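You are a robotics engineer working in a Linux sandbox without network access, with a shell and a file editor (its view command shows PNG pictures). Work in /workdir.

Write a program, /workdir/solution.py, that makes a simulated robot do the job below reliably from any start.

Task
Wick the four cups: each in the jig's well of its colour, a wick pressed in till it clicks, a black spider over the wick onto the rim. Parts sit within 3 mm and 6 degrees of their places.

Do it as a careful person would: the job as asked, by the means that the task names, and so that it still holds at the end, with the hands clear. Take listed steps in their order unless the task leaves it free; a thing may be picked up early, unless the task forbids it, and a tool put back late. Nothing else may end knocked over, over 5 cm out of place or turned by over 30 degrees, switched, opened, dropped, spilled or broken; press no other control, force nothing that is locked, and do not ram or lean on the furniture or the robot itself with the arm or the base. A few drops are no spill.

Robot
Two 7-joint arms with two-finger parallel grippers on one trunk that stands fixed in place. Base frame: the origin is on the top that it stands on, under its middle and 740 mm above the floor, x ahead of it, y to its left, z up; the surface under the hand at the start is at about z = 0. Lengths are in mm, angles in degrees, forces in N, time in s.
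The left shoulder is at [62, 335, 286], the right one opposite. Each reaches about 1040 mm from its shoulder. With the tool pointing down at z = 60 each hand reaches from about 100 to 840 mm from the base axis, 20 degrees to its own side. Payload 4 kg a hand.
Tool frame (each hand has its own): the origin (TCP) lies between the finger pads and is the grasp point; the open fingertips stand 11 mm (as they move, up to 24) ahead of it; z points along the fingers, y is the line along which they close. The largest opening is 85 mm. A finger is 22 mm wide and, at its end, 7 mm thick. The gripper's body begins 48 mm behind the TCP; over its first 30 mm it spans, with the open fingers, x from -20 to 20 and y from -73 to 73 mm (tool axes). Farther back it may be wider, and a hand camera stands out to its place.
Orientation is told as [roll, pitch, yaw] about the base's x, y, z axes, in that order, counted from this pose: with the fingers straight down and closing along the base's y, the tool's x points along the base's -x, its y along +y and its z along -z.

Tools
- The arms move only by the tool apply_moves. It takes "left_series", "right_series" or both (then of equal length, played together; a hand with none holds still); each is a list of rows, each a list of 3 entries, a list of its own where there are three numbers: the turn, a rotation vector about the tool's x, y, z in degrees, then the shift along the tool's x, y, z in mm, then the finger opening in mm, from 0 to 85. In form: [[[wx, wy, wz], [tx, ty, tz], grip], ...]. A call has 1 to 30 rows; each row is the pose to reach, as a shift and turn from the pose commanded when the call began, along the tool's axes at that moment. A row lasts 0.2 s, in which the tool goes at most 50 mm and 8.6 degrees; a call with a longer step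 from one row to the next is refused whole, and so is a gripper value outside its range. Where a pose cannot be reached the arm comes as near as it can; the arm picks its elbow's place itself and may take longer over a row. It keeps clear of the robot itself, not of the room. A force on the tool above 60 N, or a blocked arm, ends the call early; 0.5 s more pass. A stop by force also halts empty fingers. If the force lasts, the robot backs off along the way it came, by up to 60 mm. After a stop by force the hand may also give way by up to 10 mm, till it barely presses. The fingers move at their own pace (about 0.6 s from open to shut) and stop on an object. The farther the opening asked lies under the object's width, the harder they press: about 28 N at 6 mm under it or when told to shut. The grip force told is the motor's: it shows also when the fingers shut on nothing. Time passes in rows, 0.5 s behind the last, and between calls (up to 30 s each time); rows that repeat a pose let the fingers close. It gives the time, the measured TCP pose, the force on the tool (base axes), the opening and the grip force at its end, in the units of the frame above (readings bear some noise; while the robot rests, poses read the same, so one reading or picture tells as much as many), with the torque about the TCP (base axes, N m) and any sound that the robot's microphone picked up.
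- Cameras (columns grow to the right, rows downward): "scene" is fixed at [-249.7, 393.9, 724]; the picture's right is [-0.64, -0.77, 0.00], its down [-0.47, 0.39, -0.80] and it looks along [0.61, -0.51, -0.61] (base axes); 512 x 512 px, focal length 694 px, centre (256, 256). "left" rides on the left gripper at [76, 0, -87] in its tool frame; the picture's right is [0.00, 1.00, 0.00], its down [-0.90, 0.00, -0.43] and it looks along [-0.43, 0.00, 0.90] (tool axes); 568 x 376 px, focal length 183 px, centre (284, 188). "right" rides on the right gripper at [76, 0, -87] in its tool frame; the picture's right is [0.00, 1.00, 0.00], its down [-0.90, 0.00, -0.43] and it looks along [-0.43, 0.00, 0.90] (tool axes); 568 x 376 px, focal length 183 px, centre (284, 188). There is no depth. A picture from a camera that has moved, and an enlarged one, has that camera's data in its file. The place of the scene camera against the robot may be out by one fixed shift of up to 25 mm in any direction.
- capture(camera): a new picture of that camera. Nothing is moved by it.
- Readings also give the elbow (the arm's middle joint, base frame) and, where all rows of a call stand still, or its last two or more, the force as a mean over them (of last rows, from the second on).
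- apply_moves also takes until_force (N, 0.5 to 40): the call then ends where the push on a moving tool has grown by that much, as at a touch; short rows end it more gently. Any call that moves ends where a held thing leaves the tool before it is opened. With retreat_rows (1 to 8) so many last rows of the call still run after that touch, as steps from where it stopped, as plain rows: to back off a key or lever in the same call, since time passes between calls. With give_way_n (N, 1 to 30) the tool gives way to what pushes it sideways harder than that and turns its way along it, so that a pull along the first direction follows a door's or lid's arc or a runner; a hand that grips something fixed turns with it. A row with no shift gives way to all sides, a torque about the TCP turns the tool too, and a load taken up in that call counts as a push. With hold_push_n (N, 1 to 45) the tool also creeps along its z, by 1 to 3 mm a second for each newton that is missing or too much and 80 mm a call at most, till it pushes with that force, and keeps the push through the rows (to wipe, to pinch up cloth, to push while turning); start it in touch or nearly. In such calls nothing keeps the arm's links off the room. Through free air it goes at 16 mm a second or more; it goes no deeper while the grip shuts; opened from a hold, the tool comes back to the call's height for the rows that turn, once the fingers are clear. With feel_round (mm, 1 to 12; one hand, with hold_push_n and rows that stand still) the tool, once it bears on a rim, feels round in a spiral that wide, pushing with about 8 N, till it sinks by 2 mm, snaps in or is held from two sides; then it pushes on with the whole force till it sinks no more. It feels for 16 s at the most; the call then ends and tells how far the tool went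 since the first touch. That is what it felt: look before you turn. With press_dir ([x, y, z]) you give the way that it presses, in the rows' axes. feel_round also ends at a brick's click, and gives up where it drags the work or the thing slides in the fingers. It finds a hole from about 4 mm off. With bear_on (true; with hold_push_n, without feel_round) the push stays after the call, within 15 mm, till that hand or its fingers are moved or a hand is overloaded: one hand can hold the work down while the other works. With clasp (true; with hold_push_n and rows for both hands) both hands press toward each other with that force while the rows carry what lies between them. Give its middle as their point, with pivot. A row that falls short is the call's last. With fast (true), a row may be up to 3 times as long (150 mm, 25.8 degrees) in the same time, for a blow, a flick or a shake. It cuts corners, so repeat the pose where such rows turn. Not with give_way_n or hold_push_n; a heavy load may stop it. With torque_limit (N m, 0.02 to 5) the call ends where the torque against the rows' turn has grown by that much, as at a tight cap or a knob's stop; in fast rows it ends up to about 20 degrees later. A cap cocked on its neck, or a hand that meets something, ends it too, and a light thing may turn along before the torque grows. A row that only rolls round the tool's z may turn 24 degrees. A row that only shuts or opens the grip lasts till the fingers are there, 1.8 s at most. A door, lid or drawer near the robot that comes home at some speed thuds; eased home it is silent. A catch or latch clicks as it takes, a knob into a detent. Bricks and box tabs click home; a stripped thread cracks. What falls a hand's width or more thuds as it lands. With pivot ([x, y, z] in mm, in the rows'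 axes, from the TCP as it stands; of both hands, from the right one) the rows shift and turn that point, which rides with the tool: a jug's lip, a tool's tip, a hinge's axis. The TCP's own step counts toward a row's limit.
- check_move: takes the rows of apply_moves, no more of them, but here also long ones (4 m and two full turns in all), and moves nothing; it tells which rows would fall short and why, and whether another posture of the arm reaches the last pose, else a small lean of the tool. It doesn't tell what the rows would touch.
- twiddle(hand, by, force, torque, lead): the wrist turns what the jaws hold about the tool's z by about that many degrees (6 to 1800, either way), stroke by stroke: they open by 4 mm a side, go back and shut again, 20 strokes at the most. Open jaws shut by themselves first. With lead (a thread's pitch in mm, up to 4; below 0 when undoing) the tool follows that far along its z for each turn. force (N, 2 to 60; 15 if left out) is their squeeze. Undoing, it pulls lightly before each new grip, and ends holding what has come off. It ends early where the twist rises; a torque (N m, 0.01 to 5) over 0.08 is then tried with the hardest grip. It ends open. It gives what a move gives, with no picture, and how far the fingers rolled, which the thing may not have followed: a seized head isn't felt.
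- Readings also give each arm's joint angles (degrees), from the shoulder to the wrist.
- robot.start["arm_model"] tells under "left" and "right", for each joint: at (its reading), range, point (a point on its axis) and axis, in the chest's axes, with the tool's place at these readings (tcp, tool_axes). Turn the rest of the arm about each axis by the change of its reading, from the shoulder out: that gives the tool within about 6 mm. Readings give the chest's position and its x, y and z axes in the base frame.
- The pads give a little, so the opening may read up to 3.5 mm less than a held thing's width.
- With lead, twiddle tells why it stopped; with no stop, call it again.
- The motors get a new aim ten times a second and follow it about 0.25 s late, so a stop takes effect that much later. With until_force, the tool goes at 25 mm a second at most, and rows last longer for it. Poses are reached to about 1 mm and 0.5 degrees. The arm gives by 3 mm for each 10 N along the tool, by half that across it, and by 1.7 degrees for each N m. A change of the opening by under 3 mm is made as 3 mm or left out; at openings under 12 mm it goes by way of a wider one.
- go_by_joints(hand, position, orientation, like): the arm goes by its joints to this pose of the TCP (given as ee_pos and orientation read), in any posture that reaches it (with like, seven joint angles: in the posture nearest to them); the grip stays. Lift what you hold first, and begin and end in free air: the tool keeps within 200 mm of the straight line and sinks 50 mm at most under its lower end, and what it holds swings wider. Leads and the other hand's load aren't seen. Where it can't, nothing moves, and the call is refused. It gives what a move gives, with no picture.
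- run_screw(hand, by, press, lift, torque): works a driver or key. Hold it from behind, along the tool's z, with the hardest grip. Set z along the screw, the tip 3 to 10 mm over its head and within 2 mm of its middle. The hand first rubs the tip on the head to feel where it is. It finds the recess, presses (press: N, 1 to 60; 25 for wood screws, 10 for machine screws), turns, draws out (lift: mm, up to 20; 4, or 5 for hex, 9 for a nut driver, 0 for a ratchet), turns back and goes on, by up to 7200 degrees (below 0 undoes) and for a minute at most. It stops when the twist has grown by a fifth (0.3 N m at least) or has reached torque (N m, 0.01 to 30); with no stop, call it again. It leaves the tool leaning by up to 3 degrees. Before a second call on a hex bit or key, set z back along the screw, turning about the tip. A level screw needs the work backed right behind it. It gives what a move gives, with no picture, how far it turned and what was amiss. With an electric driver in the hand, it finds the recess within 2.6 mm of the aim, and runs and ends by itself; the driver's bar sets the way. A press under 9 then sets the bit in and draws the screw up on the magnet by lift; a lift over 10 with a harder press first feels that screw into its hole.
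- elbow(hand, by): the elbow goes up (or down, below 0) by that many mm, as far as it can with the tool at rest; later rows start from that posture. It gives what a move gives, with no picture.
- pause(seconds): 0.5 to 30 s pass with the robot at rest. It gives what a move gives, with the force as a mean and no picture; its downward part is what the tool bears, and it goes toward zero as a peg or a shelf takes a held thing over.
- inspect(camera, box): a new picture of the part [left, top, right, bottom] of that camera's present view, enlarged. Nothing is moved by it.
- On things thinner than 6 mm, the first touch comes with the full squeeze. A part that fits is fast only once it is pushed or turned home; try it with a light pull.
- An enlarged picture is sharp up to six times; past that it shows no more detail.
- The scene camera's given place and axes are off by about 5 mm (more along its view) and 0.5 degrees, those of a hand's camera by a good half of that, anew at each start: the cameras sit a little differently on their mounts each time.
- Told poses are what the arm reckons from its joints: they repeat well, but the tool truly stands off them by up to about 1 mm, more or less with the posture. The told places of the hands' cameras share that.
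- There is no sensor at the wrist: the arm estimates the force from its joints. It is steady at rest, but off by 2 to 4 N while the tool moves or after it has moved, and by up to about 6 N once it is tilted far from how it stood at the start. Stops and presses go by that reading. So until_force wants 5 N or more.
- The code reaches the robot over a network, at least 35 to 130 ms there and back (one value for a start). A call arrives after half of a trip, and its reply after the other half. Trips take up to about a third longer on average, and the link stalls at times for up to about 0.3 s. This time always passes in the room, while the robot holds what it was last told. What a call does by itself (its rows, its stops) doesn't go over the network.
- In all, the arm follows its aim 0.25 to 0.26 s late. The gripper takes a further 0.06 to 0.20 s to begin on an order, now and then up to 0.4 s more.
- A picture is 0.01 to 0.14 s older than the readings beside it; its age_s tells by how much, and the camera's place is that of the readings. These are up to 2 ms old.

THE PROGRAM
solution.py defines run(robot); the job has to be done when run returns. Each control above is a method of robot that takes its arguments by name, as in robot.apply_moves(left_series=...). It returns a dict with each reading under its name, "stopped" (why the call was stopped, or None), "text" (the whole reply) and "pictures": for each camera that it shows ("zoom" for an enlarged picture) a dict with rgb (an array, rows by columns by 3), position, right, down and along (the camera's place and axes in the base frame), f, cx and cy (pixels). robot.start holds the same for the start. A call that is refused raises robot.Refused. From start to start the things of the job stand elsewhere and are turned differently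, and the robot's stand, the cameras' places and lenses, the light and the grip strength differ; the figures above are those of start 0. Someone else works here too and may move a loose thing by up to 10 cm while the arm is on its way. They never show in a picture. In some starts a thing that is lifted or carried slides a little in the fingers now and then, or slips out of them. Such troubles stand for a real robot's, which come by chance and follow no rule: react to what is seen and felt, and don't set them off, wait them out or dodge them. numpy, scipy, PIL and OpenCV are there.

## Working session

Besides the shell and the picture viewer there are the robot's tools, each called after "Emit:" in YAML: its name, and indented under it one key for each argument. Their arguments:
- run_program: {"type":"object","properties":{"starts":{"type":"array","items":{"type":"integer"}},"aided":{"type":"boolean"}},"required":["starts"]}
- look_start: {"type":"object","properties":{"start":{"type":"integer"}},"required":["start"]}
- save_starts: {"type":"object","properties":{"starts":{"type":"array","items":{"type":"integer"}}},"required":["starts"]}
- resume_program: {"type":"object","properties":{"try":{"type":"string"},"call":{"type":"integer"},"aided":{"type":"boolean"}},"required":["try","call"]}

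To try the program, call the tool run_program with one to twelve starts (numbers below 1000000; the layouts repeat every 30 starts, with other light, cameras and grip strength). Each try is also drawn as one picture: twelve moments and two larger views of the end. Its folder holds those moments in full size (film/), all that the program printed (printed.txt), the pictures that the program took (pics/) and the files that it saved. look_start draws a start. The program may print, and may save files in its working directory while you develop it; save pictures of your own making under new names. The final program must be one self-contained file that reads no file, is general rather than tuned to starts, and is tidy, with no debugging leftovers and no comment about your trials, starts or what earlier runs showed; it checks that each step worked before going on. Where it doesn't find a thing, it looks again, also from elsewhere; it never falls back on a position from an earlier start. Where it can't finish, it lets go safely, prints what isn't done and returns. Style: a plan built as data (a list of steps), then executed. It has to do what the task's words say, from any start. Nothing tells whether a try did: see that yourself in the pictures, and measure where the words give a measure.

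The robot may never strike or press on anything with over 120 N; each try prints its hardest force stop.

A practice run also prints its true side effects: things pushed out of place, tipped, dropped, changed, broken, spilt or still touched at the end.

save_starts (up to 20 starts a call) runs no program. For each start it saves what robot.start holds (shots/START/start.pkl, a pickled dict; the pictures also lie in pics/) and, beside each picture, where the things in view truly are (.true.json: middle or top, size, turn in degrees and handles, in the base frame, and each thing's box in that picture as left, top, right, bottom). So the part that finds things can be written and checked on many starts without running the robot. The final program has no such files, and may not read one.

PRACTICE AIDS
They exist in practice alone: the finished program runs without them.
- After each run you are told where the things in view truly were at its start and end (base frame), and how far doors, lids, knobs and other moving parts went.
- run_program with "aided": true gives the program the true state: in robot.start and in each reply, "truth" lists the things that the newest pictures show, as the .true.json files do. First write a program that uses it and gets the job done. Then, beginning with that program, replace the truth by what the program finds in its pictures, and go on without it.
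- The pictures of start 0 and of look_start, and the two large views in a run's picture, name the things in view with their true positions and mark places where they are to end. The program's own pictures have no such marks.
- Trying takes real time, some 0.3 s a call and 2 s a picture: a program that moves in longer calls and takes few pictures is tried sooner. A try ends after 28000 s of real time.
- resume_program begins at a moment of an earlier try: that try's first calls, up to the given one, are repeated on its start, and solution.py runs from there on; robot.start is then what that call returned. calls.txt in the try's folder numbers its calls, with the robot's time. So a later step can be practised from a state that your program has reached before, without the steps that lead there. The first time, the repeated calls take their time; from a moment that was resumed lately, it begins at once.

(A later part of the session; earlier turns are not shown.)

Emit:
run_program:
  starts: [0,3,7,10,13,16,17,20,23,25,26,29]
  aided: true

```text
start 0: the program ran to its end; ended at 417 s after 457 calls; force stops 0; side effects: none; picture: runs/008_start0/film.png
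truly, at the start (base frame, mm): wicking jig middle [280.0, -82.0, 16.0], turned -141.0 degrees; candle cup middle [306.0, 191.0, 38.0], turned -77.0 degrees; wick spider middle [294.0, -336.0, 20.0], turned -90.0 degrees; candle cup middle [372.0, 296.0, 38.0], turned -77.0 degrees; wick spider middle [294.0, -418.0, 20.0], turned -90.0 degrees; candle cup middle [286.0, 277.0, 38.0], turned -77.0 degrees; wick spider middle [386.0, -336.0, 20.0], turned -90.0 degrees; candle cup middle [392.0, 211.0, 38.0], turned -77.0 degrees; wick spider middle [394.0, -413.0, 20.0], turned -132.0 degrees; stiff wick middle [268.0, -267.0, 54.0], turned -90.0 degrees; stiff wick middle [316.0, -267.0, 54.0], turned -90.0 degrees; stiff wick middle [364.0, -267.0, 54.0], turned -90.0 degrees; stiff wick middle [412.0, -267.0, 54.0], turned -90.0 degrees; wicking leaflet middle [586.0, -54.0, 133.0], turned -84.0 degrees; wick board middle [340.0, -352.0, 4.0], turned -90.0 degrees; cup board middle [339.0, 244.0, 4.0], turned -77.0 degrees
truly, at the end (base frame, mm): wicking jig middle [280.0, -82.0, 16.0], turned -141.0 degrees; candle cup middle [376.0, -14.0, 44.0], turned -95.0 degrees; wick spider middle [378.0, -9.0, 79.0], turned -21.0 degrees; candle cup middle [315.0, -63.0, 44.0], turned -157.0 degrees; wick spider middle [257.0, -107.0, 79.0], turned -14.0 degrees; candle cup middle [255.0, -112.0, 44.0], turned -154.0 degrees; wick spider middle [196.0, -157.0, 79.0], turned -16.0 degrees; candle cup middle [194.0, -162.0, 44.0], turned -147.0 degrees; wick spider middle [394.0, -413.0, 20.0], turned -132.0 degrees; stiff wick middle [376.0, -14.0, 65.0], turned -63.0 degrees; stiff wick middle [315.0, -63.0, 65.0], turned -65.0 degrees; stiff wick middle [255.0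, -112.0, 65.0], turned -62.0 degrees; stiff wick middle [194.0, -162.0, 65.0], turned -50.0 degrees; wick board middle [340.0, -352.0, 4.0], turned -90.0 degrees; cup board middle [339.0, 244.0, 4.0], turned -77.0 degrees; wicking leaflet middle [586.0, -54.0, 133.0], turned -84.0 degrees
et [377.  -12.8 104.2] J [41 37 -8 94  9 56 14] F [-0.7 -0.3 -0.5] w 16.0 stopped in row 11 (right hand): the force on the tool changed by as much as was asked; the []
   now [('candle cup', [376.0, -14.0, 44.0], 0, [14.0, 74.0]), ('wick spider', [378.0, -9.0, 79.0], 0, [67.0, 92.0]), ('stiff wick', [376.0, -14.0, 65.0], 0, [19.0, 111.0])] [376.  -14.6  67. ]
plan spider [ 288. -418.    8.] [315. -64.  67.] [  4.    8.  -20.2  48.8] rho 0 2
r grip [ 290.8 -418.6   45.2] J [-11  29  12 135 -13  25  16] F [0.3 1.2 0.1] w 14.7  []
SETBACK the right hand did not get there (stopped in row 5 (right hand): the held thing left the tool; the commanded pose is now the measured one)
r  [ 343.7 -338.1  162.4] J [  8  14  12 121  -3  52   5] F [ 1.5  1.1 -1.4] w 6.1 stopped in row 5 (right hand): the held thing left the tool; the commanded pose is now the ['thud']
r  [ 343.6 -338.1  162.3] J [  8  14  12 121  -3  52   5] F [-0.4  0.  -1.7] w 6.1  []
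[]
   CHANGED {'name': 'wick spider', 'centre': [342.0, -373.0, 20.0], 'size': [56.0, 48.0, 25.0], 'yaw': -39.0, 'tilt': 0, 'foot_top_z': [8.0, 33.0]}
plan spider [ 338. -378.    8.] [ 255. -113.   67.] [ 2.7  4.   6.2 24.2] rho 15 -25
r grip [ 339.1 -377.3   44.9] J [ -2  29   9 132  -9  22  24] F [-1.  -0.3 -1.5] w 16.0  []
r over [ 256.1 -112.1  162.6] J [ 40  13  -6 122   0  48 -22] F [-0.5  0.3 -0.5] w 16.0  []
   touch True [ 0.1 -0.4 -0.1] [0.4 0.  0.4]
r set [ 256.1 -112.6  103.5] J [ 43  20  -3 127   0  35 -22] F [ 0.7  0.5 -0.3] w 16.0 stopped in row 11 (right hand): the force on the tool changed by as much as was asked; the []
   now [('wick spider', [257.0, -107.0, 79.0], 0, [67.0, 92.0]), ('candle cup', [255.0, -112.0, 44.0], 0, [14.0, 74.0]), ('stiff wick', [255.0, -112.0, 65.0], 0, [19.0, 111.0])] [ 254.7 -112.8   67. ]
plan spider [ 380. -336.    8.] [ 194. -162.   67.] [  2.1   4.  -15.2  53.8] rho -15 1
r grip [ 381.8 -336.    44.3] J [  4  31   9 125 -12  27   0] F [ 1.2  2.5 -1.2] w 15.1  []
r over [ 194.8 -161.1  162.2] J [ 38   4 -13 134   1  45   0] F [ 0.8 -0.7 -2. ] w 14.7  []
   touch True [-0.  -1.1 -0.5] [-0.6  0.  -1.1]
r set [ 194.9 -161.8  103.1] J [ 40  14 -12 140   6  30  -4] F [-0.1  1.1  0.1] w 14.7 stopped in row 11 (right hand): the force on the tool changed by as much as was asked; the []
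   now [('wick spider', [196.0, -157.0, 79.0], 0, [67.0, 92.0]), ('candle cup', [194.0, -162.0, 44.0], 0, [14.0, 74.0]), ('stiff wick', [194.0, -162.0, 65.0], 0, [19.0, 111.0])] [ 194.1 -161.8   67. ]

start 3: the program ran to its end; ended at 450 s after 468 calls; force stops 0; side effects: none; picture: runs/008_start3/film.png
truly, at the start (base frame, mm): wicking jig middle [240.0, 48.0, 16.0], turned 57.0 degrees; candle cup middle [281.0, 303.0, 38.0], turned -95.0 degrees; wick spider middle [312.0, -241.0, 20.0], turned -69.0 degrees; candle cup middle [376.0, 383.0, 38.0], turned -95.0 degrees; wick spider middle [294.0, -318.0, 20.0], turned -90.0 degrees; candle cup middle [288.0, 391.0, 38.0], turned -95.0 degrees; wick spider middle [386.0, -236.0, 20.0], turned -90.0 degrees; candle cup middle [368.0, 295.0, 38.0], turned -95.0 degrees; wick spider middle [386.0, -318.0, 20.0], turned -90.0 degrees; stiff wick middle [268.0, -167.0, 54.0], turned -90.0 degrees; stiff wick middle [316.0, -167.0, 54.0], turned -90.0 degrees; stiff wick middle [364.0, -167.0, 54.0], turned -90.0 degrees; stiff wick middle [412.0, -167.0, 54.0], turned -90.0 degrees; wicking leaflet middle [604.0, 80.0, 133.0], turned -88.0 degrees; wick board middle [340.0, -252.0, 4.0], turned -90.0 degrees; cup board middle [328.0, 343.0, 4.0], turned -95.0 degrees
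truly, at the end (base frame, mm): wicking jig middle [240.0, 48.0, 16.0], turned 57.0 degrees; candle cup middle [170.0, -46.0, 44.0], turned -162.0 degrees; wick spider middle [175.0, -43.0, 79.0], turned -62.0 degrees; candle cup middle [213.0, 20.0, 44.0], turned 179.0 degrees; wick spider middle [218.0, 23.0, 79.0], turned -63.0 degrees; candle cup middle [255.0, 85.0, 44.0], turned 169.0 degrees; wick spider middle [260.0, 89.0, 79.0], turned -57.0 degrees; candle cup middle [297.0, 151.0, 44.0], turned -156.0 degrees; wick spider middle [302.0, 153.0, 79.0], turned -68.0 degrees; stiff wick middle [170.0, -46.0, 65.0], turned -42.0 degrees; stiff wick middle [213.0, 20.0, 65.0], turned -42.0 degrees; stiff wick middle [255.0, 85.0, 65.0], turned -49.0 degrees; stiff wick middle [412.0, -166.0, 54.0], turned -86.0 degrees; cup board middle [328.0, 343.0, 4.0], turned -95.0 degrees; wick board middle [340.0, -252.0, 4.0], turned -90.0 degrees; wicking leaflet middle [604.0, 80.0, 133.0], turned -88.0 degrees
 over [170.5 -43.3 163.7] J [ 54  18 -15 116   3  54 -15] F [ 1.9 -0.9 -0.3] w 15.3  []
   touch True [-0.2  0.  -0.5] [-0.7  0.7  0.8]
r set [170.9 -43.4 103.6] J [ 56  25 -14 121   6  42 -17] F [-0.5 -0.1  0. ] w 15.3 stopped in row 11 (right hand): the force on the tool changed by as much as was asked; the []
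   now [('candle cup', [170.0, -46.0, 44.0], 0, [14.0, 74.0]), ('wick spider', [175.0, -43.0, 79.0], 0, [67.0, 92.0]), ('stiff wick', [170.0, -46.0, 65.0], 0, [19.0, 111.0])] [169.6 -45.8  67. ]
plan spider [ 288. -318.    8.] [212.  20.  67.] [  4.8   8.    4.3 391.3] rho 0 -36
r grip [ 290.  -317.5   45.5] J [  7  28   6 138  -6  22   8] F [ 0.9 -0.1 -2. ] w 15.9  []
r over [215.1  21.  162.9] J [ 56  25  -8 104   0  57 -32] F [ 0.4 -1.1 -1.3] w 15.9  []
   touch True [-0.2  0.4  0.6] [-1.1 -1.1  0.5]
r set [214.2  21.5 104.7] J [ 56  30  -8 108   0  47 -33] F [ 0.1 -1.2  0.2] w 15.9 stopped in row 11 (right hand): the force on the tool changed by as much as was asked; the []
   now [('candle cup', [213.0, 20.0, 44.0], 0, [14.0, 74.0]), ('wick spider', [218.0, 23.0, 79.0], 0, [67.0, 92.0]), ('stiff wick', [213.0, 20.0, 65.0], 0, [19.0, 111.0])] [212.   19.6  67. ]
plan spider [ 380. -236.    8.] [255.  85.  67.] [  0.6   0.   32.3 419.3] rho 15 -6
r grip [ 379.5 -236.5   44.1] J [ 15  31  -1 127   1  21  14] F [-1.1 -0.2 -0.9] w 15.6  []
r over [254.7  84.9 162. ] J [ 56  29 -12  96   7  54 -11] F [ 0.8 -2.3 -1.4] w 15.3  []
   touch True [ 0.1  0.1 -0.1] [-0.4  1.4  1.3]
r set [254.6  85.2 102.9] J [ 56  34 -11 100   9  45 -13] F [0.  0.5 0.3] w 15.3 stopped in row 11 (right hand): the force on the tool changed by as much as was asked; the []
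   now [('candle cup', [255.0, 85.0, 44.0], 0, [14.0, 74.0]), ('wick spider', [260.0, 89.0, 79.0], 0, [67.0, 92.0]), ('stiff wick', [255.0, 85.0, 65.0], 0, [19.0, 111.0])] [254.5  85.1  67. ]
plan spider [ 380. -318.    8.] [297. 150.  67.] [  2.2   4.   18.1 405.1] rho 15 -19
r grip [ 381.3 -317.5   44.2] J [  5  31   2 125   0  26  15] F [-0.7 -0.4 -0.9] w 14.7  []
r over [297.5 151.2 162.4] J [ 58  41  -8  74   4  68 -21] F [-1.9 -0.8  0.5] w 14.7  []
   touch True [-0.2 -0.1 -0.2] [0.7 2.4 0.4]
r set [297.8 151.4 103.4] J [ 58  45  -7  78   4  60 -22] F [0.5 0.9 0.3] w 14.7 stopped in row 11 (right hand): the force on the tool changed by as much as was asked; the []
   now [('candle cup', [297.0, 151.0, 44.0], 0, [14.0, 74.0]), ('wick spider', [302.0, 153.0, 79.0], 0, [67.0, 92.0])] [297.  150.5  67. ]

start 7: the program ran to its end; ended at 447 s after 472 calls; force stops 0; side effects: none; picture: runs/008_start7/film.png
truly, at the start (base frame, mm): wicking jig middle [317.0, 51.0, 16.0], turned 180.0 degrees; candle cup middle [280.0, 250.0, 38.0], turned -88.0 degrees; wick spider middle [291.0, -295.0, 20.0], turned 11.0 degrees; candle cup middle [365.0, 341.0, 38.0], turned -88.0 degrees; wick spider middle [294.0, -368.0, 20.0], turned -90.0 degrees; candle cup middle [278.0, 338.0, 38.0], turned -88.0 degrees; wick spider middle [368.0, -291.0, 20.0], turned -2.0 degrees; candle cup middle [368.0, 253.0, 38.0], turned -88.0 degrees; wick spider middle [386.0, -368.0, 20.0], turned -90.0 degrees; stiff wick middle [268.0, -217.0, 54.0], turned -90.0 degrees; stiff wick middle [316.0, -217.0, 54.0], turned -90.0 degrees; stiff wick middle [364.0, -217.0, 54.0], turned -90.0 degrees; stiff wick middle [412.0, -217.0, 54.0], turned -90.0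 degrees; wicking leaflet middle [621.0, 7.0, 133.0], turned -93.0 degrees; cup board middle [323.0, 296.0, 4.0], turned -88.0 degrees; wick board middle [340.0, -302.0, 4.0], turned -90.0 degrees
truly, at the end (base frame, mm): wicking jig middle [317.0, 51.0, 16.0], turned 180.0 degrees; candle cup middle [434.0, 43.0, 44.0], turned -105.0 degrees; wick spider middle [428.0, 47.0, 79.0], turned 60.0 degrees; candle cup middle [355.0, 43.0, 44.0], turned -135.0 degrees; wick spider middle [283.0, 47.0, 79.0], turned -59.0 degrees; candle cup middle [277.0, 43.0, 44.0], turned -128.0 degrees; wick spider middle [361.0, -160.0, 12.0], turned -6.0 degrees; candle cup middle [200.0, 43.0, 44.0], turned -123.0 degrees; wick spider middle [386.0, -368.0, 20.0], turned -90.0 degrees; stiff wick middle [434.0, 43.0, 65.0], turned -68.0 degrees; stiff wick middle [355.0, 43.0, 65.0], turned -63.0 degrees; stiff wick middle [277.0, 43.0, 65.0], turned -52.0 degrees; stiff wick middle [200.0, 43.0, 65.0], turned -39.0 degrees; wick board middle [340.0, -302.0, 4.0], turned -90.0 degrees; cup board middle [323.0, 296.0, 4.0], turned -88.0 degrees
.0, 'tilt': 0, 'foot_top_z': [8.0, 33.0]}
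   SLID lifted spider [   0.7   81.  -118.6] tool [  6.  -80.7 118.7] {'name': 'wick spider', 'centre': [296.0, -287.0, 20.0], 'size': [56.0, 48.0, 25.0], 'yaw': -89.0, 'tilt': 0, 'foot_top_z': [8.0, 33.0]}
r over [358.8  44.  163.5] J [ 42  36 -11  84   3  67 -31] F [-2.1 -1.1 -0.1] w 5.4  []
   SLID over spider [ 77.2   1.1 -59.4] tool [79.9 27.3 48.6] {'name': 'wick spider', 'centre': [428.0, 47.0, 79.0], 'size': [56.0, 48.0, 25.0], 'yaw': 60.0, 'tilt': 0, 'foot_top_z': [67.0, 92.0]}
   SLID near spider [ 154.9    2.1 -106.8] tool [158.5  54.9  85.2] {'name': 'wick spider', 'centre': [428.0, 47.0, 79.0], 'size': [56.0, 48.0, 25.0], 'yaw': 60.0, 'tilt': 0, 'foot_top_z': [67.0, 92.0]}
   touch True [-0.2 -0.  13.9] [-2.2  3.2  2.1]
r set [281.2  42.9 177.4] J [ 47  30 -12  93   1  64 -38] F [-1.3  1.7  0.4] w 6.1 stopped in row 9 (right hand): the force on the tool changed by as much as was asked; the  []
   now [('candle cup', [355.0, 43.0, 44.0], 0, [14.0, 74.0]), ('stiff wick', [355.0, 43.0, 65.0], 0, [19.0, 111.0])] [356.  43.  67.]
plan spider [ 290. -287.    8.] [278.  43.  67.] [ 4.1  8.  26.9 55.9] rho 15 -4
r grip [ 292.5 -285.    45.5] J [ 11  28  -1 137   6  22   7] F [-0.4 -0.4  1.2] w 15.3  []
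r over [279.4  45.  163. ] J [ 47  32 -18  92   9  64 -12] F [-1.5  0.5 -0.5] w 15.3  []
   touch True [0.1 0.2 0.7] [0.8 0.9 2.3]
r set [279.7  45.5 104.8] J [ 48  37 -16  96  11  55 -13] F [-0.5  0.9  1.8] w 15.0 stopped in row 11 (right hand): the force on the tool changed by as much as was asked; the []
   now [('wick spider', [283.0, 47.0, 79.0], 0, [67.0, 92.0]), ('candle cup', [277.0, 43.0, 44.0], 0, [14.0, 74.0]), ('stiff wick', [277.0, 43.0, 65.0], 0, [19.0, 111.0])] [278.  43.  67.]
plan spider [ 368. -297.    8.] [200.  43.  67.] [ 2.   4.   7.1 69.1] rho 0 -1
r grip [ 369.3 -296.9   44.2] J [  5  31   0 127   1  25   0] F [-0.5 -1.8  1.3] w 15.6  []
SETBACK the right hand did not get there (stopped in row 8 (right hand): the held thing left the tool; the commanded pose is now the measured one)
r  [ 344.1 -120.3  162.5] J [ 26  20 -13 111   6  52  -5] F [ 0.7 -0.6  0.3] w 6.5 stopped in row 8 (right hand): the held thing left the tool; the commanded pose is now the []
r  [ 344.1 -120.2  162.4] J [ 26  20 -13 111   6  52  -5] F [ 0.8 -0.6  0.1] w 6.5  []
[]
   CHANGED {'name': 'wick spider', 'centre': [361.0, -160.0, 12.0], 'size': [56.0, 48.0, 25.0], 'yaw': -6.0, 'tilt': 0, 'foot_top_z': [0.0, 25.0]}

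start 10: the program ran to its end; ended at 472 s after 486 calls; force stops 0; side effects: none; picture: runs/008_start10/film.png
truly, at the start (base frame, mm): wicking jig middle [244.0, 48.0, 16.0], turned 172.0 degrees; candle cup middle [240.0, 250.0, 38.0], turned -95.0 degrees; wick spider middle [252.0, -284.0, 20.0], turned -92.0 degrees; candle cup middle [336.0, 330.0, 38.0], turned -95.0 degrees; wick spider middle [249.0, -366.0, 20.0], turned -92.0 degrees; candle cup middle [249.0, 338.0, 38.0], turned -95.0 degrees; wick spider middle [344.0, -288.0, 20.0], turned -92.0 degrees; candle cup middle [328.0, 242.0, 38.0], turned -95.0 degrees; wick spider middle [341.0, -369.0, 20.0], turned -92.0 degrees; stiff wick middle [229.0, -214.0, 54.0], turned -92.0 degrees; stiff wick middle [277.0, -216.0, 54.0], turned -92.0 degrees; stiff wick middle [325.0, -218.0, 54.0], turned -92.0 degrees; stiff wick middle [372.0, -220.0, 54.0], turned -92.0 degrees; wicking leaflet middle [543.0, 15.0, 133.0], turned -86.0 degrees; cup board middle [288.0, 290.0, 4.0], turned -95.0 degrees; wick board middle [297.0, -302.0, 4.0], turned -92.0 degrees
truly, at the end (base frame, mm): wicking jig middle [244.0, 48.0, 16.0], turned 172.0 degrees; candle cup middle [358.0, 24.0, 44.0], turned -116.0 degrees; wick spider middle [364.0, 25.0, 79.0], turned -70.0 degrees; candle cup middle [281.0, 34.0, 44.0], turned -149.0 degrees; wick spider middle [286.0, 37.0, 79.0], turned -68.0 degrees; candle cup middle [204.0, 46.0, 44.0], turned -146.0 degrees; wick spider middle [210.0, 49.0, 79.0], turned -65.0 degrees; candle cup middle [127.0, 56.0, 44.0], turned -93.0 degrees; wick spider middle [121.0, 60.0, 79.0], turned 52.0 degrees; stiff wick middle [358.0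, 24.0, 65.0], turned -69.0 degrees; stiff wick middle [281.0, 34.0, 65.0], turned -54.0 degrees; stiff wick middle [204.0, 46.0, 65.0], turned -47.0 degrees; stiff wick middle [127.0, 56.0, 65.0], turned -32.0 degrees; wick board middle [297.0, -302.0, 4.0], turned -92.0 degrees; cup board middle [288.0, 290.0, 4.0], turned -95.0 degrees
ck', [358.0, 24.0, 65.0], 0, [19.0, 111.0])] [358.7  23.8  67. ]
plan spider [ 243. -366.    8.] [282.  35.  67.] [ 8.3 16.  20.3 44.3] rho 30 -15
r grip [ 248.7 -364.2   45.7] J [ -3  29  -3 139  16  26   5] F [-0.2 -1.4 -1.8] w 14.7  []
r over [285.1  38.1 163.3] J [ 42  38 -23  85   9  74 -21] F [ 0.  -1.4 -1. ] w 14.7  []
   touch True [ 0.2  0.5 -0.2] [-0.8  0.1  3.1]
r set [285.6  39.  104.6] J [ 43  43 -21  88  11  66 -22] F [-0.6 -0.6  1. ] w 14.7 stopped in row 11 (right hand): the force on the tool changed by as much as was asked; the []
   now [('candle cup', [281.0, 34.0, 44.0], 0, [14.0, 74.0]), ('wick spider', [286.0, 37.0, 79.0], 0, [67.0, 92.0]), ('stiff wick', [281.0, 34.0, 65.0], 0, [19.0, 111.0])] [281.5  34.7  67. ]
plan spider [ 338. -288.    8.] [204.  46.  67.] [ 2.6  4.  24.7 48.7] rho 15 -21
r grip [ 339.1 -287.2   44.9] J [  3  29  -7 132  12  22   2] F [ 0.7 -1.  -0.7] w 14.7  []
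r over [204.6  46.  162. ] J [ 48  27 -27 103  13  56 -32] F [ 0.7 -0.5 -2.7] w 14.7  []
   touch True [0.3 1.2 0.3] [-0.8  1.1  1.4]
r set [205.5  47.8 103.9] J [ 51  33 -24 106  16  46 -35] F [-0.6  0.2  0.7] w 14.7 stopped in row 11 (right hand): the force on the tool changed by as much as was asked; the []
   now [('candle cup', [204.0, 46.0, 44.0], 0, [14.0, 74.0]), ('wick spider', [210.0, 49.0, 79.0], 0, [67.0, 92.0]), ('stiff wick', [204.0, 46.0, 65.0], 0, [19.0, 111.0])] [204.3  45.5  67. ]
plan spider [ 335. -370.    8.] [127.  56.  67.] [  3.7   4.  -22.3 121.7] rho -15 41
r grip [ 336.3 -370.9   44.4] J [ -9  29   0 133  -2  21 -10] F [ 1.1 -1.1 -1.1] w 14.7  []
r over [126.2  56.5 162.8] J [ 52  29 -42 105  25  57  15] F [ 0.4  1.6 -0.8] w 14.7  []
   SLID over spider [-0.9 -0.3 -0.2] tool [ 0.3 -0.9  0.2] {'name': 'wick spider', 'centre': [121.0, 59.0, 138.0], 'size': [56.0, 48.0, 25.0], 'yaw': 52.0, 'tilt': 1, 'foot_top_z': [126.0, 151.0]}
   SLID near spider [-0.4 -0.3  0.1] tool [-0.1 -0.5 -0.1] {'name': 'wick spider', 'centre': [121.0, 60.0, 127.0], 'size': [56.0, 48.0, 25.0], 'yaw': 52.0, 'tilt': 1, 'foot_top_z': [115.0, 140.0]}
   touch True [-0.3  0.4 -0.1] [-0.6  1.4  2.3]
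r set [126.   57.9 103.5] J [ 55  35 -38 109  31  49  10] F [0.  0.2 0.7] w 14.7 stopped in row 11 (right hand): the force on the tool changed by as much as was asked; the []
   now [('candle cup', [127.0, 56.0, 44.0], 0, [14.0, 74.0]), ('wick spider', [121.0, 60.0, 79.0], 0, [67.0, 92.0]), ('stiff wick', [127.0, 56.0, 65.0], 0, [19.0, 111.0])] [127.   56.4  67. ]

start 13: the program ran to its end; ended at 454 s after 485 calls; force stops 0; side effects: none; picture: runs/008_start13/film.png
truly, at the start (base frame, mm): wicking jig middle [236.0, -53.0, 16.0], turned -44.0 degrees; candle cup middle [286.0, 205.0, 38.0], turned -84.0 degrees; wick spider middle [306.0, -329.0, 20.0], turned -90.0 degrees; candle cup middle [365.0, 302.0, 38.0], turned -84.0 degrees; wick spider middle [307.0, -411.0, 20.0], turned -90.0 degrees; candle cup middle [277.0, 293.0, 38.0], turned -84.0 degrees; wick spider middle [398.0, -329.0, 20.0], turned -90.0 degrees; candle cup middle [374.0, 214.0, 38.0], turned -84.0 degrees; wick spider middle [399.0, -411.0, 20.0], turned -90.0 degrees; stiff wick middle [280.0, -260.0, 54.0], turned -90.0 degrees; stiff wick middle [328.0, -260.0, 54.0], turned -90.0 degrees; stiff wick middle [376.0, -260.0, 54.0], turned -90.0 degrees; stiff wick middle [424.0, -259.0, 54.0], turned -90.0 degrees; wicking leaflet middle [615.0, -53.0, 133.0], turned -93.0 degrees; wick board middle [352.0, -345.0, 4.0], turned -90.0 degrees; cup board middle [325.0, 253.0, 4.0], turned -84.0 degrees
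truly, at the end (base frame, mm): wicking jig middle [236.0, -53.0, 16.0], turned -44.0 degrees; candle cup middle [157.0, 34.0, 44.0], turned -127.0 degrees; wick spider middle [163.0, 38.0, 79.0], turned -48.0 degrees; candle cup middle [213.0, -20.0, 44.0], turned -145.0 degrees; wick spider middle [217.0, -16.0, 79.0], turned -43.0 degrees; candle cup middle [270.0, -74.0, 44.0], turned -141.0 degrees; wick spider middle [275.0, -69.0, 79.0], turned -44.0 degrees; candle cup middle [325.0, -128.0, 44.0], turned -123.0 degrees; wick spider middle [329.0, -124.0, 79.0], turned -43.0 degrees; stiff wick middle [157.0, 34.0, 65.0], turned -34.0 degrees; stiff wick middle [213.0, -20.0, 65.0], turned -49.0 degrees; stiff wick middle [270.0, -74.0, 65.0], turned -63.0 degrees; stiff wick middle [325.0, -128.0, 65.0], turned -77.0 degrees; wick board middle [352.0, -345.0, 4.0], turned -90.0 degrees; cup board middle [325.0, 253.0, 4.0], turned -84.0 degrees
F [0.4 0.2 0.5] w 15.2  []
   touch True [ 0.4  0.  -0.8] [1.2 0.2 0.1]
r set [159.1  36.5 103.3] J [ 57  33 -23 107  13  50 -25] F [-0.8 -0.7  1.1] w 14.8 stopped in row 11 (right hand): the force on the tool changed by as much as was asked; the []
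   now [('candle cup', [157.0, 34.0, 44.0], 0, [14.0, 74.0]), ('wick spider', [163.0, 38.0, 79.0], 0, [67.0, 92.0]), ('stiff wick', [157.0, 34.0, 65.0], 0, [19.0, 111.0])] [157.4  34.   67. ]
plan spider [ 301. -411.    8.] [214. -20.  67.] [ 4.2  8.  -2.6 43.4] rho 15 -21
r grip [ 304.4 -410.6   44.9] J [-13  29   4 133   0  24  14] F [-1.1  1.   2.4] w 16.0  []
r over [215.6 -19.2 162.5] J [ 44  23 -21 109   6  56 -26] F [ 0.3  0.4 -0.6] w 16.0  []
   touch True [ 0.5  0.4 -0.3] [2.1 0.1 0.1]
r set [216.  -17.8 103.8] J [ 46  29 -19 113   9  46 -28] F [0.  0.1 1.6] w 16.0 stopped in row 11 (right hand): the force on the tool changed by as much as was asked; the []
   now [('candle cup', [213.0, -20.0, 44.0], 0, [14.0, 74.0]), ('wick spider', [217.0, -16.0, 79.0], 0, [67.0, 92.0]), ('stiff wick', [213.0, -20.0, 65.0], 0, [19.0, 111.0])] [213.5 -20.2  67. ]
plan spider [ 392. -329.    8.] [270. -74.  67.] [ 0.9  0.   1.  47. ] rho 0 -4
r grip [ 391.3 -328.4   44.1] J [  0  31   0 127   1  21   0] F [-0.3  0.3 -0.2] w 16.0  []
r over [269.4 -74.9 161.8] J [ 32  16 -21 119   7  45 -11] F [-1.4 -0.3  0.6] w 16.0  []
   touch True [0.2 0.4 0.2] [-0.3 -0.8 -0.2]
r set [269.8 -73.9 103.2] J [ 36  23 -18 124  12  34 -16] F [-1.5  0.1  0.9] w 16.0 stopped in row 11 (right hand): the force on the tool changed by as much as was asked; the []
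   now [('candle cup', [270.0, -74.0, 44.0], 0, [14.0, 74.0]), ('wick spider', [275.0, -69.0, 79.0], 0, [67.0, 92.0]), ('stiff wick', [270.0, -74.0, 65.0], 0, [19.0, 111.0])] [269.6 -74.3  67. ]
plan spider [ 393. -411.    8.] [ 326. -129.   67.] [  0.    0.  -12.9  33.1] rho 0 -5
r grip [ 392.9 -410.6   43.6] J [-11  31   2 125  -3  22   4] F [-0.6  0.9 -0.3] w 15.6  []
r over [ 325.8 -128.7  161.8] J [ 24  16 -15 119   5  45 -10] F [-0.8  0.2  0.7] w 15.6  []
   touch True [-0.6  0.  -0.5] [-0.9 -1.1 -0.3]
r set [ 325.1 -128.5  102.5] J [ 26  23 -13 123   9  33 -13] F [-1.7 -0.7  0.8] w 15.6 stopped in row 11 (right hand): the force on the tool changed by as much as was asked; the []
   now [('candle cup', [325.0, -128.0, 44.0], 0, [14.0, 74.0]), ('wick spider', [329.0, -124.0, 79.0], 0, [67.0, 92.0]), ('stiff wick', [325.0, -128.0, 65.0], 0, [19.0, 111.0])] [ 325.7 -128.5   67. ]

start 16: the program ran to its end; ended at 494 s after 488 calls; force stops 0; side effects: none; picture: runs/008_start16/film.png
truly, at the start (base frame, mm): wicking jig middle [208.0, 99.0, 16.0], turned 0.0 degrees; candle cup middle [183.0, 337.0, 38.0], turned -84.0 degrees; wick spider middle [194.0, -186.0, 20.0], turned -90.0 degrees; candle cup middle [262.0, 433.0, 38.0], turned -84.0 degrees; wick spider middle [194.0, -268.0, 20.0], turned -90.0 degrees; candle cup middle [174.0, 424.0, 38.0], turned -84.0 degrees; wick spider middle [286.0, -186.0, 20.0], turned -90.0 degrees; candle cup middle [271.0, 345.0, 38.0], turned -84.0 degrees; wick spider middle [286.0, -268.0, 20.0], turned -90.0 degrees; stiff wick middle [168.0, -117.0, 54.0], turned -90.0 degrees; stiff wick middle [216.0, -117.0, 54.0], turned -90.0 degrees; stiff wick middle [264.0, -117.0, 54.0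], turned -90.0 degrees; stiff wick middle [312.0, -117.0, 54.0], turned -90.0 degrees; wicking leaflet middle [497.0, 96.0, 133.0], turned -88.0 degrees; wick board middle [240.0, -202.0, 4.0], turned -90.0 degrees; cup board middle [222.0, 385.0, 4.0], turned -84.0 degrees
truly, at the end (base frame, mm): wicking jig middle [208.0, 99.0, 16.0], turned 0.0 degrees; candle cup middle [91.0, 107.0, 44.0], turned -112.0 degrees; wick spider middle [90.0, 114.0, 79.0], turned 0.0 degrees; candle cup middle [263.0, 439.0, 38.0], turned -81.0 degrees; wick spider middle [169.0, 112.0, 44.0], turned 1.0 degrees; candle cup middle [247.0, 107.0, 44.0], turned -173.0 degrees; wick spider middle [247.0, 114.0, 79.0], turned 0.0 degrees; candle cup middle [325.0, 107.0, 44.0], turned -128.0 degrees; wick spider middle [325.0, 113.0, 79.0], turned -5.0 degrees; stiff wick middle [91.0, 107.0, 65.0], turned -68.0 degrees; stiff wick middle [169.0, 106.0, 60.0], turned -81.0 degrees; stiff wick middle [247.0, 107.0, 65.0], turned -72.0 degrees; stiff wick middle [325.0, 107.0, 65.0], turned -56.0 degrees; cup board middle [222.0, 385.0, 4.0], turned -84.0 degrees; wick board middle [240.0, -202.0, 4.0], turned -90.0 degrees; wicking leaflet middle [497.0, 96.0, 133.0], turned -88.0 degrees
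0 54
r grip [ 190.  -183.2   45.5] J [ 30  30 -23 139  26  26 -27] F [-0.5 -1.7  2.1] w 16.1  []
r over [ 87.5 108.4 164. ] J [ 77  34 -24  92  23  67  30] F [-0.8  0.5  0.5] w 16.1  []
   touch True [-0.1  0.4 -0. ] [-0.2 -0.6  1.2]
r set [ 87.7 110.1 104.5] J [ 77  39 -22  95  25  59  27] F [ 0.1 -1.   1.6] w 16.1 stopped in row 11 (right hand): the force on the tool changed by as much as was asked; the []
   now [('candle cup', [91.0, 107.0, 44.0], 0, [14.0, 74.0]), ('wick spider', [90.0, 114.0, 79.0], 0, [67.0, 92.0]), ('stiff wick', [91.0, 107.0, 65.0], 0, [19.0, 111.0])] [ 91. 107.  67.]
plan spider [ 188. -268.    8.] [169. 107.  67.] [12.3 24.  -2.  88. ] rho -30 12
r grip [ 196.3 -267.6   46.2] J [ 19  32   9 140 -18  32   5] F [-2.8 -1.2  1.1] w 16.1  []
r over [168.6 114.6 164. ] J [ 72  46 -12  70  10  89   2] F [ 1.2 -0.8 -0.4] w 16.1  []
   touch False [ 0.3  0.2 -7.1] [ 1.5 -0.3  0.9]
r set [169.6 115.3  98. ] J [ 72  50 -11  73  11  80   1] F [ 1.4 -1.3  0.9] w 16.1  []
   now [('wick spider', [169.0, 112.0, 44.0], 0, [32.0, 57.0]), ('stiff wick', [169.0, 106.0, 60.0], 0, [14.0, 106.0])] [169. 107.  67.]
plan spider [ 280. -186.    8.] [247. 107.  67.] [ 4.6  8.   4.4 94.4] rho -30 27
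r grip [ 282.4 -185.6   44.8] J [ 32  29   4 132 -13  25 -11] F [-0.7 -0.2  0.9] w 16.1  []
r over [247.4 109.2 163.2] J [ 61  36 -12  84  11  67  16] F [ 0.2 -0.7 -0.7] w 16.1  []
   touch True [ 0.1  0.1 -0. ] [ 0.1 -0.8  2.2]
r set [246.9 109.9 104.1] J [ 61  40 -12  88  13  59  15] F [-0.8 -1.1  1.6] w 16.1 stopped in row 11 (right hand): the force on the tool changed by as much as was asked; the []
   now [('candle cup', [247.0, 107.0, 44.0], 0, [14.0, 74.0]), ('wick spider', [247.0, 114.0, 79.0], 0, [67.0, 92.0]), ('stiff wick', [247.0, 107.0, 65.0], 0, [19.0, 111.0])] [247. 107.  67.]
plan spider [ 280. -268.    8.] [325. 107.  67.] [ 5.   8.   2.1 92.1] rho -15 33
r grip [ 281.9 -268.4   44.9] J [ 19  28   7 138 -12  22   2] F [-1.  -0.2  1. ] w 16.1  []
r over [325.1 110.3 163.1] J [ 55  40 -11  76  11  71  23] F [-0.3  0.2 -0.6] w 16.1  []
   touch True [ 0.2  0.5 33.5] [ 0.3 -0.3 -0.1]
r set [325.1 110.3 137.6] J [ 55  42 -11  78  11  68  22] F [-0.7 -0.1 -0.9] w 16.1 stopped in row 5 (right hand): the force on the tool changed by as much as was asked; the  []
   now [('candle cup', [325.0, 107.0, 44.0], 0, [14.0, 74.0]), ('wick spider', [325.0, 113.0, 79.0], 0, [67.0, 92.0]), ('stiff wick', [325.0, 107.0, 65.0], 0, [19.0, 111.0])] [325. 107.  67.]

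start 17: the program ran to its end; ended at 482 s after 480 calls; force stops 0; side effects: none; picture: runs/008_start17/film.png
truly, at the start (base frame, mm): wicking jig middle [313.0, -59.0, 16.0], turned -171.0 degrees; candle cup middle [296.0, 191.0, 38.0], turned -91.0 degrees; wick spider middle [318.0, -339.0, 20.0], turned 104.0 degrees; candle cup middle [385.0, 278.0, 38.0], turned -91.0 degrees; wick spider middle [291.0, -421.0, 20.0], turned -97.0 degrees; candle cup middle [297.0, 279.0, 38.0], turned -91.0 degrees; wick spider middle [392.0, -351.0, 20.0], turned -97.0 degrees; candle cup middle [384.0, 190.0, 38.0], turned -91.0 degrees; wick spider middle [400.0, -439.0, 20.0], turned -99.0 degrees; stiff wick middle [284.0, -268.0, 54.0], turned -97.0 degrees; stiff wick middle [331.0, -274.0, 54.0], turned -97.0 degrees; stiff wick middle [379.0, -279.0, 54.0], turned -97.0 degrees; stiff wick middle [427.0, -285.0, 54.0], turned -97.0 degrees; wick board middle [345.0, -361.0, 4.0], turned -97.0 degrees; wicking leaflet middle [594.0, -68.0, 133.0], turned -89.0 degrees; cup board middle [341.0, 235.0, 4.0], turned -91.0 degrees
truly, at the end (base frame, mm): wicking jig middle [313.0, -59.0, 16.0], turned -171.0 degrees; candle cup middle [430.0, -48.0, 44.0], turned -108.0 degrees; wick spider middle [430.0, -55.0, 79.0], turned -171.0 degrees; candle cup middle [352.0, -61.0, 44.0], turned -118.0 degrees; wick spider middle [356.0, -57.0, 79.0], turned -51.0 degrees; candle cup middle [275.0, -73.0, 44.0], turned -108.0 degrees; wick spider middle [281.0, -68.0, 79.0], turned -51.0 degrees; candle cup middle [710.0, 462.0, 26.0], turned 42.0 degrees; wick spider middle [203.0, -85.0, 40.0], turned -61.0 degrees; stiff wick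 middle [430.0, -48.0, 65.0], turned -75.0 degrees; stiff wick middle [352.0, -61.0, 65.0], turned -69.0 degrees; stiff wick middle [275.0, -73.0, 65.0], turned -58.0 degrees; stiff wick middle [200.0, -87.0, 61.0], turned -46.0 degrees; wick board middle [345.0, -361.0, 4.0], turned -97.0 degrees; cup board middle [341.0, 235.0, 4.0], turned -91.0 degrees; wicking leaflet middle [594.0, -68.0, 133.0], turned -89.0 degrees
4.4   8.  -30.6  54.4] rho -30 17
r grip [ 326.3 -339.4   44.2] J [  8  30  19 133 -27  28   3] F [-0.3  1.1  0.8] w 15.8  []
r over [431.5 -44.6 163.2] J [41 34  4 86  0 66 16] F [0.6 0.5 0.3] w 15.8  []
   touch True [ 0.3 -0.2 -0.8] [-0.2 -0.4  1.4]
r set [431.7 -46.5 103.3] J [40 39  3 90  0 57 16] F [1.3 1.2 0.8] w 15.8 stopped in row 11 (right hand): the force on the tool changed by as much as was asked; the []
   now [('candle cup', [430.0, -48.0, 44.0], 0, [14.0, 74.0]), ('wick spider', [430.0, -55.0, 79.0], 0, [67.0, 92.0]), ('stiff wick', [430.0, -48.0, 65.0], 0, [19.0, 111.0])] [429.8 -48.6  67. ]
plan spider [ 285. -420.    8.] [353. -61.  67.] [ 4.1  8.  -5.9 40.1] rho 15 -3
r grip [ 288.1 -420.9   44.8] J [ -6  29  17 136 -15  24  31] F [0.5 1.3 0.9] w 15.8  []
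r over [354.4 -59.  163.1] J [44 27  3 99 -1 61  0] F [ 0.5  2.6 -0.6] w 15.8  []
   touch True [-0.5 -0.2 -0.5] [ 0.2  0.7 -1.2]
r set [354.4 -59.2 103.6] J [ 45  32   4 103  -3  51   0] F [ 0.2  1.7 -0.8] w 15.8 stopped in row 11 (right hand): the force on the tool changed by as much as was asked; the []
   now [('candle cup', [352.0, -61.0, 44.0], 0, [14.0, 74.0]), ('wick spider', [356.0, -57.0, 79.0], 0, [67.0, 92.0]), ('stiff wick', [352.0, -61.0, 65.0], 0, [19.0, 111.0])] [352.8 -60.8  67. ]
plan spider [ 386. -350.    8.] [276. -73.  67.] [ 1.6  0.  -2.7 43.3] rho 0 -7
r grip [ 385.4 -349.7   44.3] J [  6  30  13 129 -18  21  20] F [1.1 1.2 0.4] w 15.8  []
r over [275.7 -73.4 162. ] J [ 51  15   1 119   0  45  -5] F [-0.1  0.9 -2. ] w 15.8  []
   touch True [-0.2  0.1  0.1] [1.7 1.2 0.1]
r set [275.5 -72.9 103.1] J [ 50  22   1 124  -1  33  -5] F [1.4 1.8 0.8] w 15.8 stopped in row 11 (right hand): the force on the tool changed by as much as was asked; the []
   now [('candle cup', [275.0, -73.0, 44.0], 0, [14.0, 74.0]), ('wick spider', [281.0, -68.0, 79.0], 0, [67.0, 92.0]), ('stiff wick', [275.0, -73.0, 65.0], 0, [19.0, 111.0])] [275.7 -73.   67. ]
plan spider [ 394. -438.    8.] [199. -85.  67.] [ 0.2  0.  -2.2 45.8] rho 15 -16
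r grip [ 393.5 -437.9   44.5] J [ -6  32  15 124 -19  25  35] F [0.9 0.8 1.8] w 15.8  []
r over [198.8 -85.5 161.8] J [ 55   9  -4 127   0  42 -15] F [ 1.7  1.  -0.1] w 15.5  []
   touch False [-0.5 -1.2 -6.3] [ 0.2  0.1 -0.6]
r set [198.2 -86.4  96.7] J [ 56  18  -4 133   3  27 -18] F [ 0.7  1.1 -0.4] w 15.5  []
   now [('wick spider', [203.0, -85.0, 40.0], 12, [23.0, 57.0]), ('stiff wick', [200.0, -87.0, 61.0], 6, [14.0, 108.0])] [198.7 -85.2  67. ]

start 20: the program ran to its end; ended at 483 s after 465 calls; force stops 0; side effects: none; picture: runs/008_start20/film.png
truly, at the start (base frame, mm): wicking jig middle [175.0, -47.0, 16.0], turned -90.0 degrees; candle cup middle [184.0, 193.0, 38.0], turned -95.0 degrees; wick spider middle [191.0, -334.0, 20.0], turned -95.0 degrees; candle cup middle [280.0, 272.0, 38.0], turned -95.0 degrees; wick spider middle [184.0, -415.0, 20.0], turned -95.0 degrees; candle cup middle [193.0, 280.0, 38.0], turned -95.0 degrees; wick spider middle [283.0, -341.0, 20.0], turned -95.0 degrees; candle cup middle [272.0, 184.0, 38.0], turned -95.0 degrees; wick spider middle [276.0, -423.0, 20.0], turned -95.0 degrees; stiff wick middle [171.0, -263.0, 54.0], turned -95.0 degrees; stiff wick middle [219.0, -267.0, 54.0], turned -95.0 degrees; stiff wick middle [267.0, -271.0, 54.0], turned -95.0 degrees; stiff wick middle [315.0, -275.0, 54.0], turned -95.0 degrees; wicking leaflet middle [491.0, -41.0, 133.0], turned -98.0 degrees; cup board middle [232.0, 232.0, 4.0], turned -95.0 degrees; wick board middle [236.0, -354.0, 4.0], turned -95.0 degrees
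truly, at the end (base frame, mm): wicking jig middle [175.0, -47.0, 16.0], turned -90.0 degrees; candle cup middle [183.0, 71.0, 44.0], turned -114.0 degrees; wick spider middle [180.0, 75.0, 79.0], turned 28.0 degrees; candle cup middle [182.0, -8.0, 44.0], turned -150.0 degrees; wick spider middle [179.0, -2.0, 79.0], turned 30.0 degrees; candle cup middle [182.0, -85.0, 44.0], turned -146.0 degrees; wick spider middle [180.0, -80.0, 79.0], turned 29.0 degrees; candle cup middle [182.0, -163.0, 44.0], turned -136.0 degrees; wick spider middle [285.0, -307.0, 20.0], turned -7.0 degrees; stiff wick middle [183.0, 71.0, 65.0], turned -39.0 degrees; stiff wick middle [182.0, -8.0, 65.0], turned -45.0 degrees; stiff wick middle [182.0, -85.0, 65.0], turned -48.0 degrees; stiff wick middle [182.0, -163.0, 65.0], turned -54.0 degrees; wick board middle [236.0, -354.0, 4.0], turned -95.0 degrees; cup board middle [232.0, 232.0, 4.0], turned -95.0 degrees; wicking leaflet middle [491.0, -41.0, 133.0], turned -98.0 degrees
6] [-2.3 -0.2 -0.8]
r set [182.2  79.5 102.4] J [ 69  50 -17  78  18  82   4] F [-0.2  0.3  0.4] w 14.7 stopped in row 11 (right hand): the force on the tool changed by as much as was asked; the []
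   now [('candle cup', [183.0, 71.0, 44.0], 0, [14.0, 74.0]), ('wick spider', [180.0, 75.0, 79.0], 0, [67.0, 92.0]), ('stiff wick', [183.0, 71.0, 65.0], 0, [19.0, 111.0])] [183.  70.  67.]
plan spider [ 178. -414.    8.] [183.  -8.  67.] [ 12.1  24.  -49.4  75.6] rho -15 6
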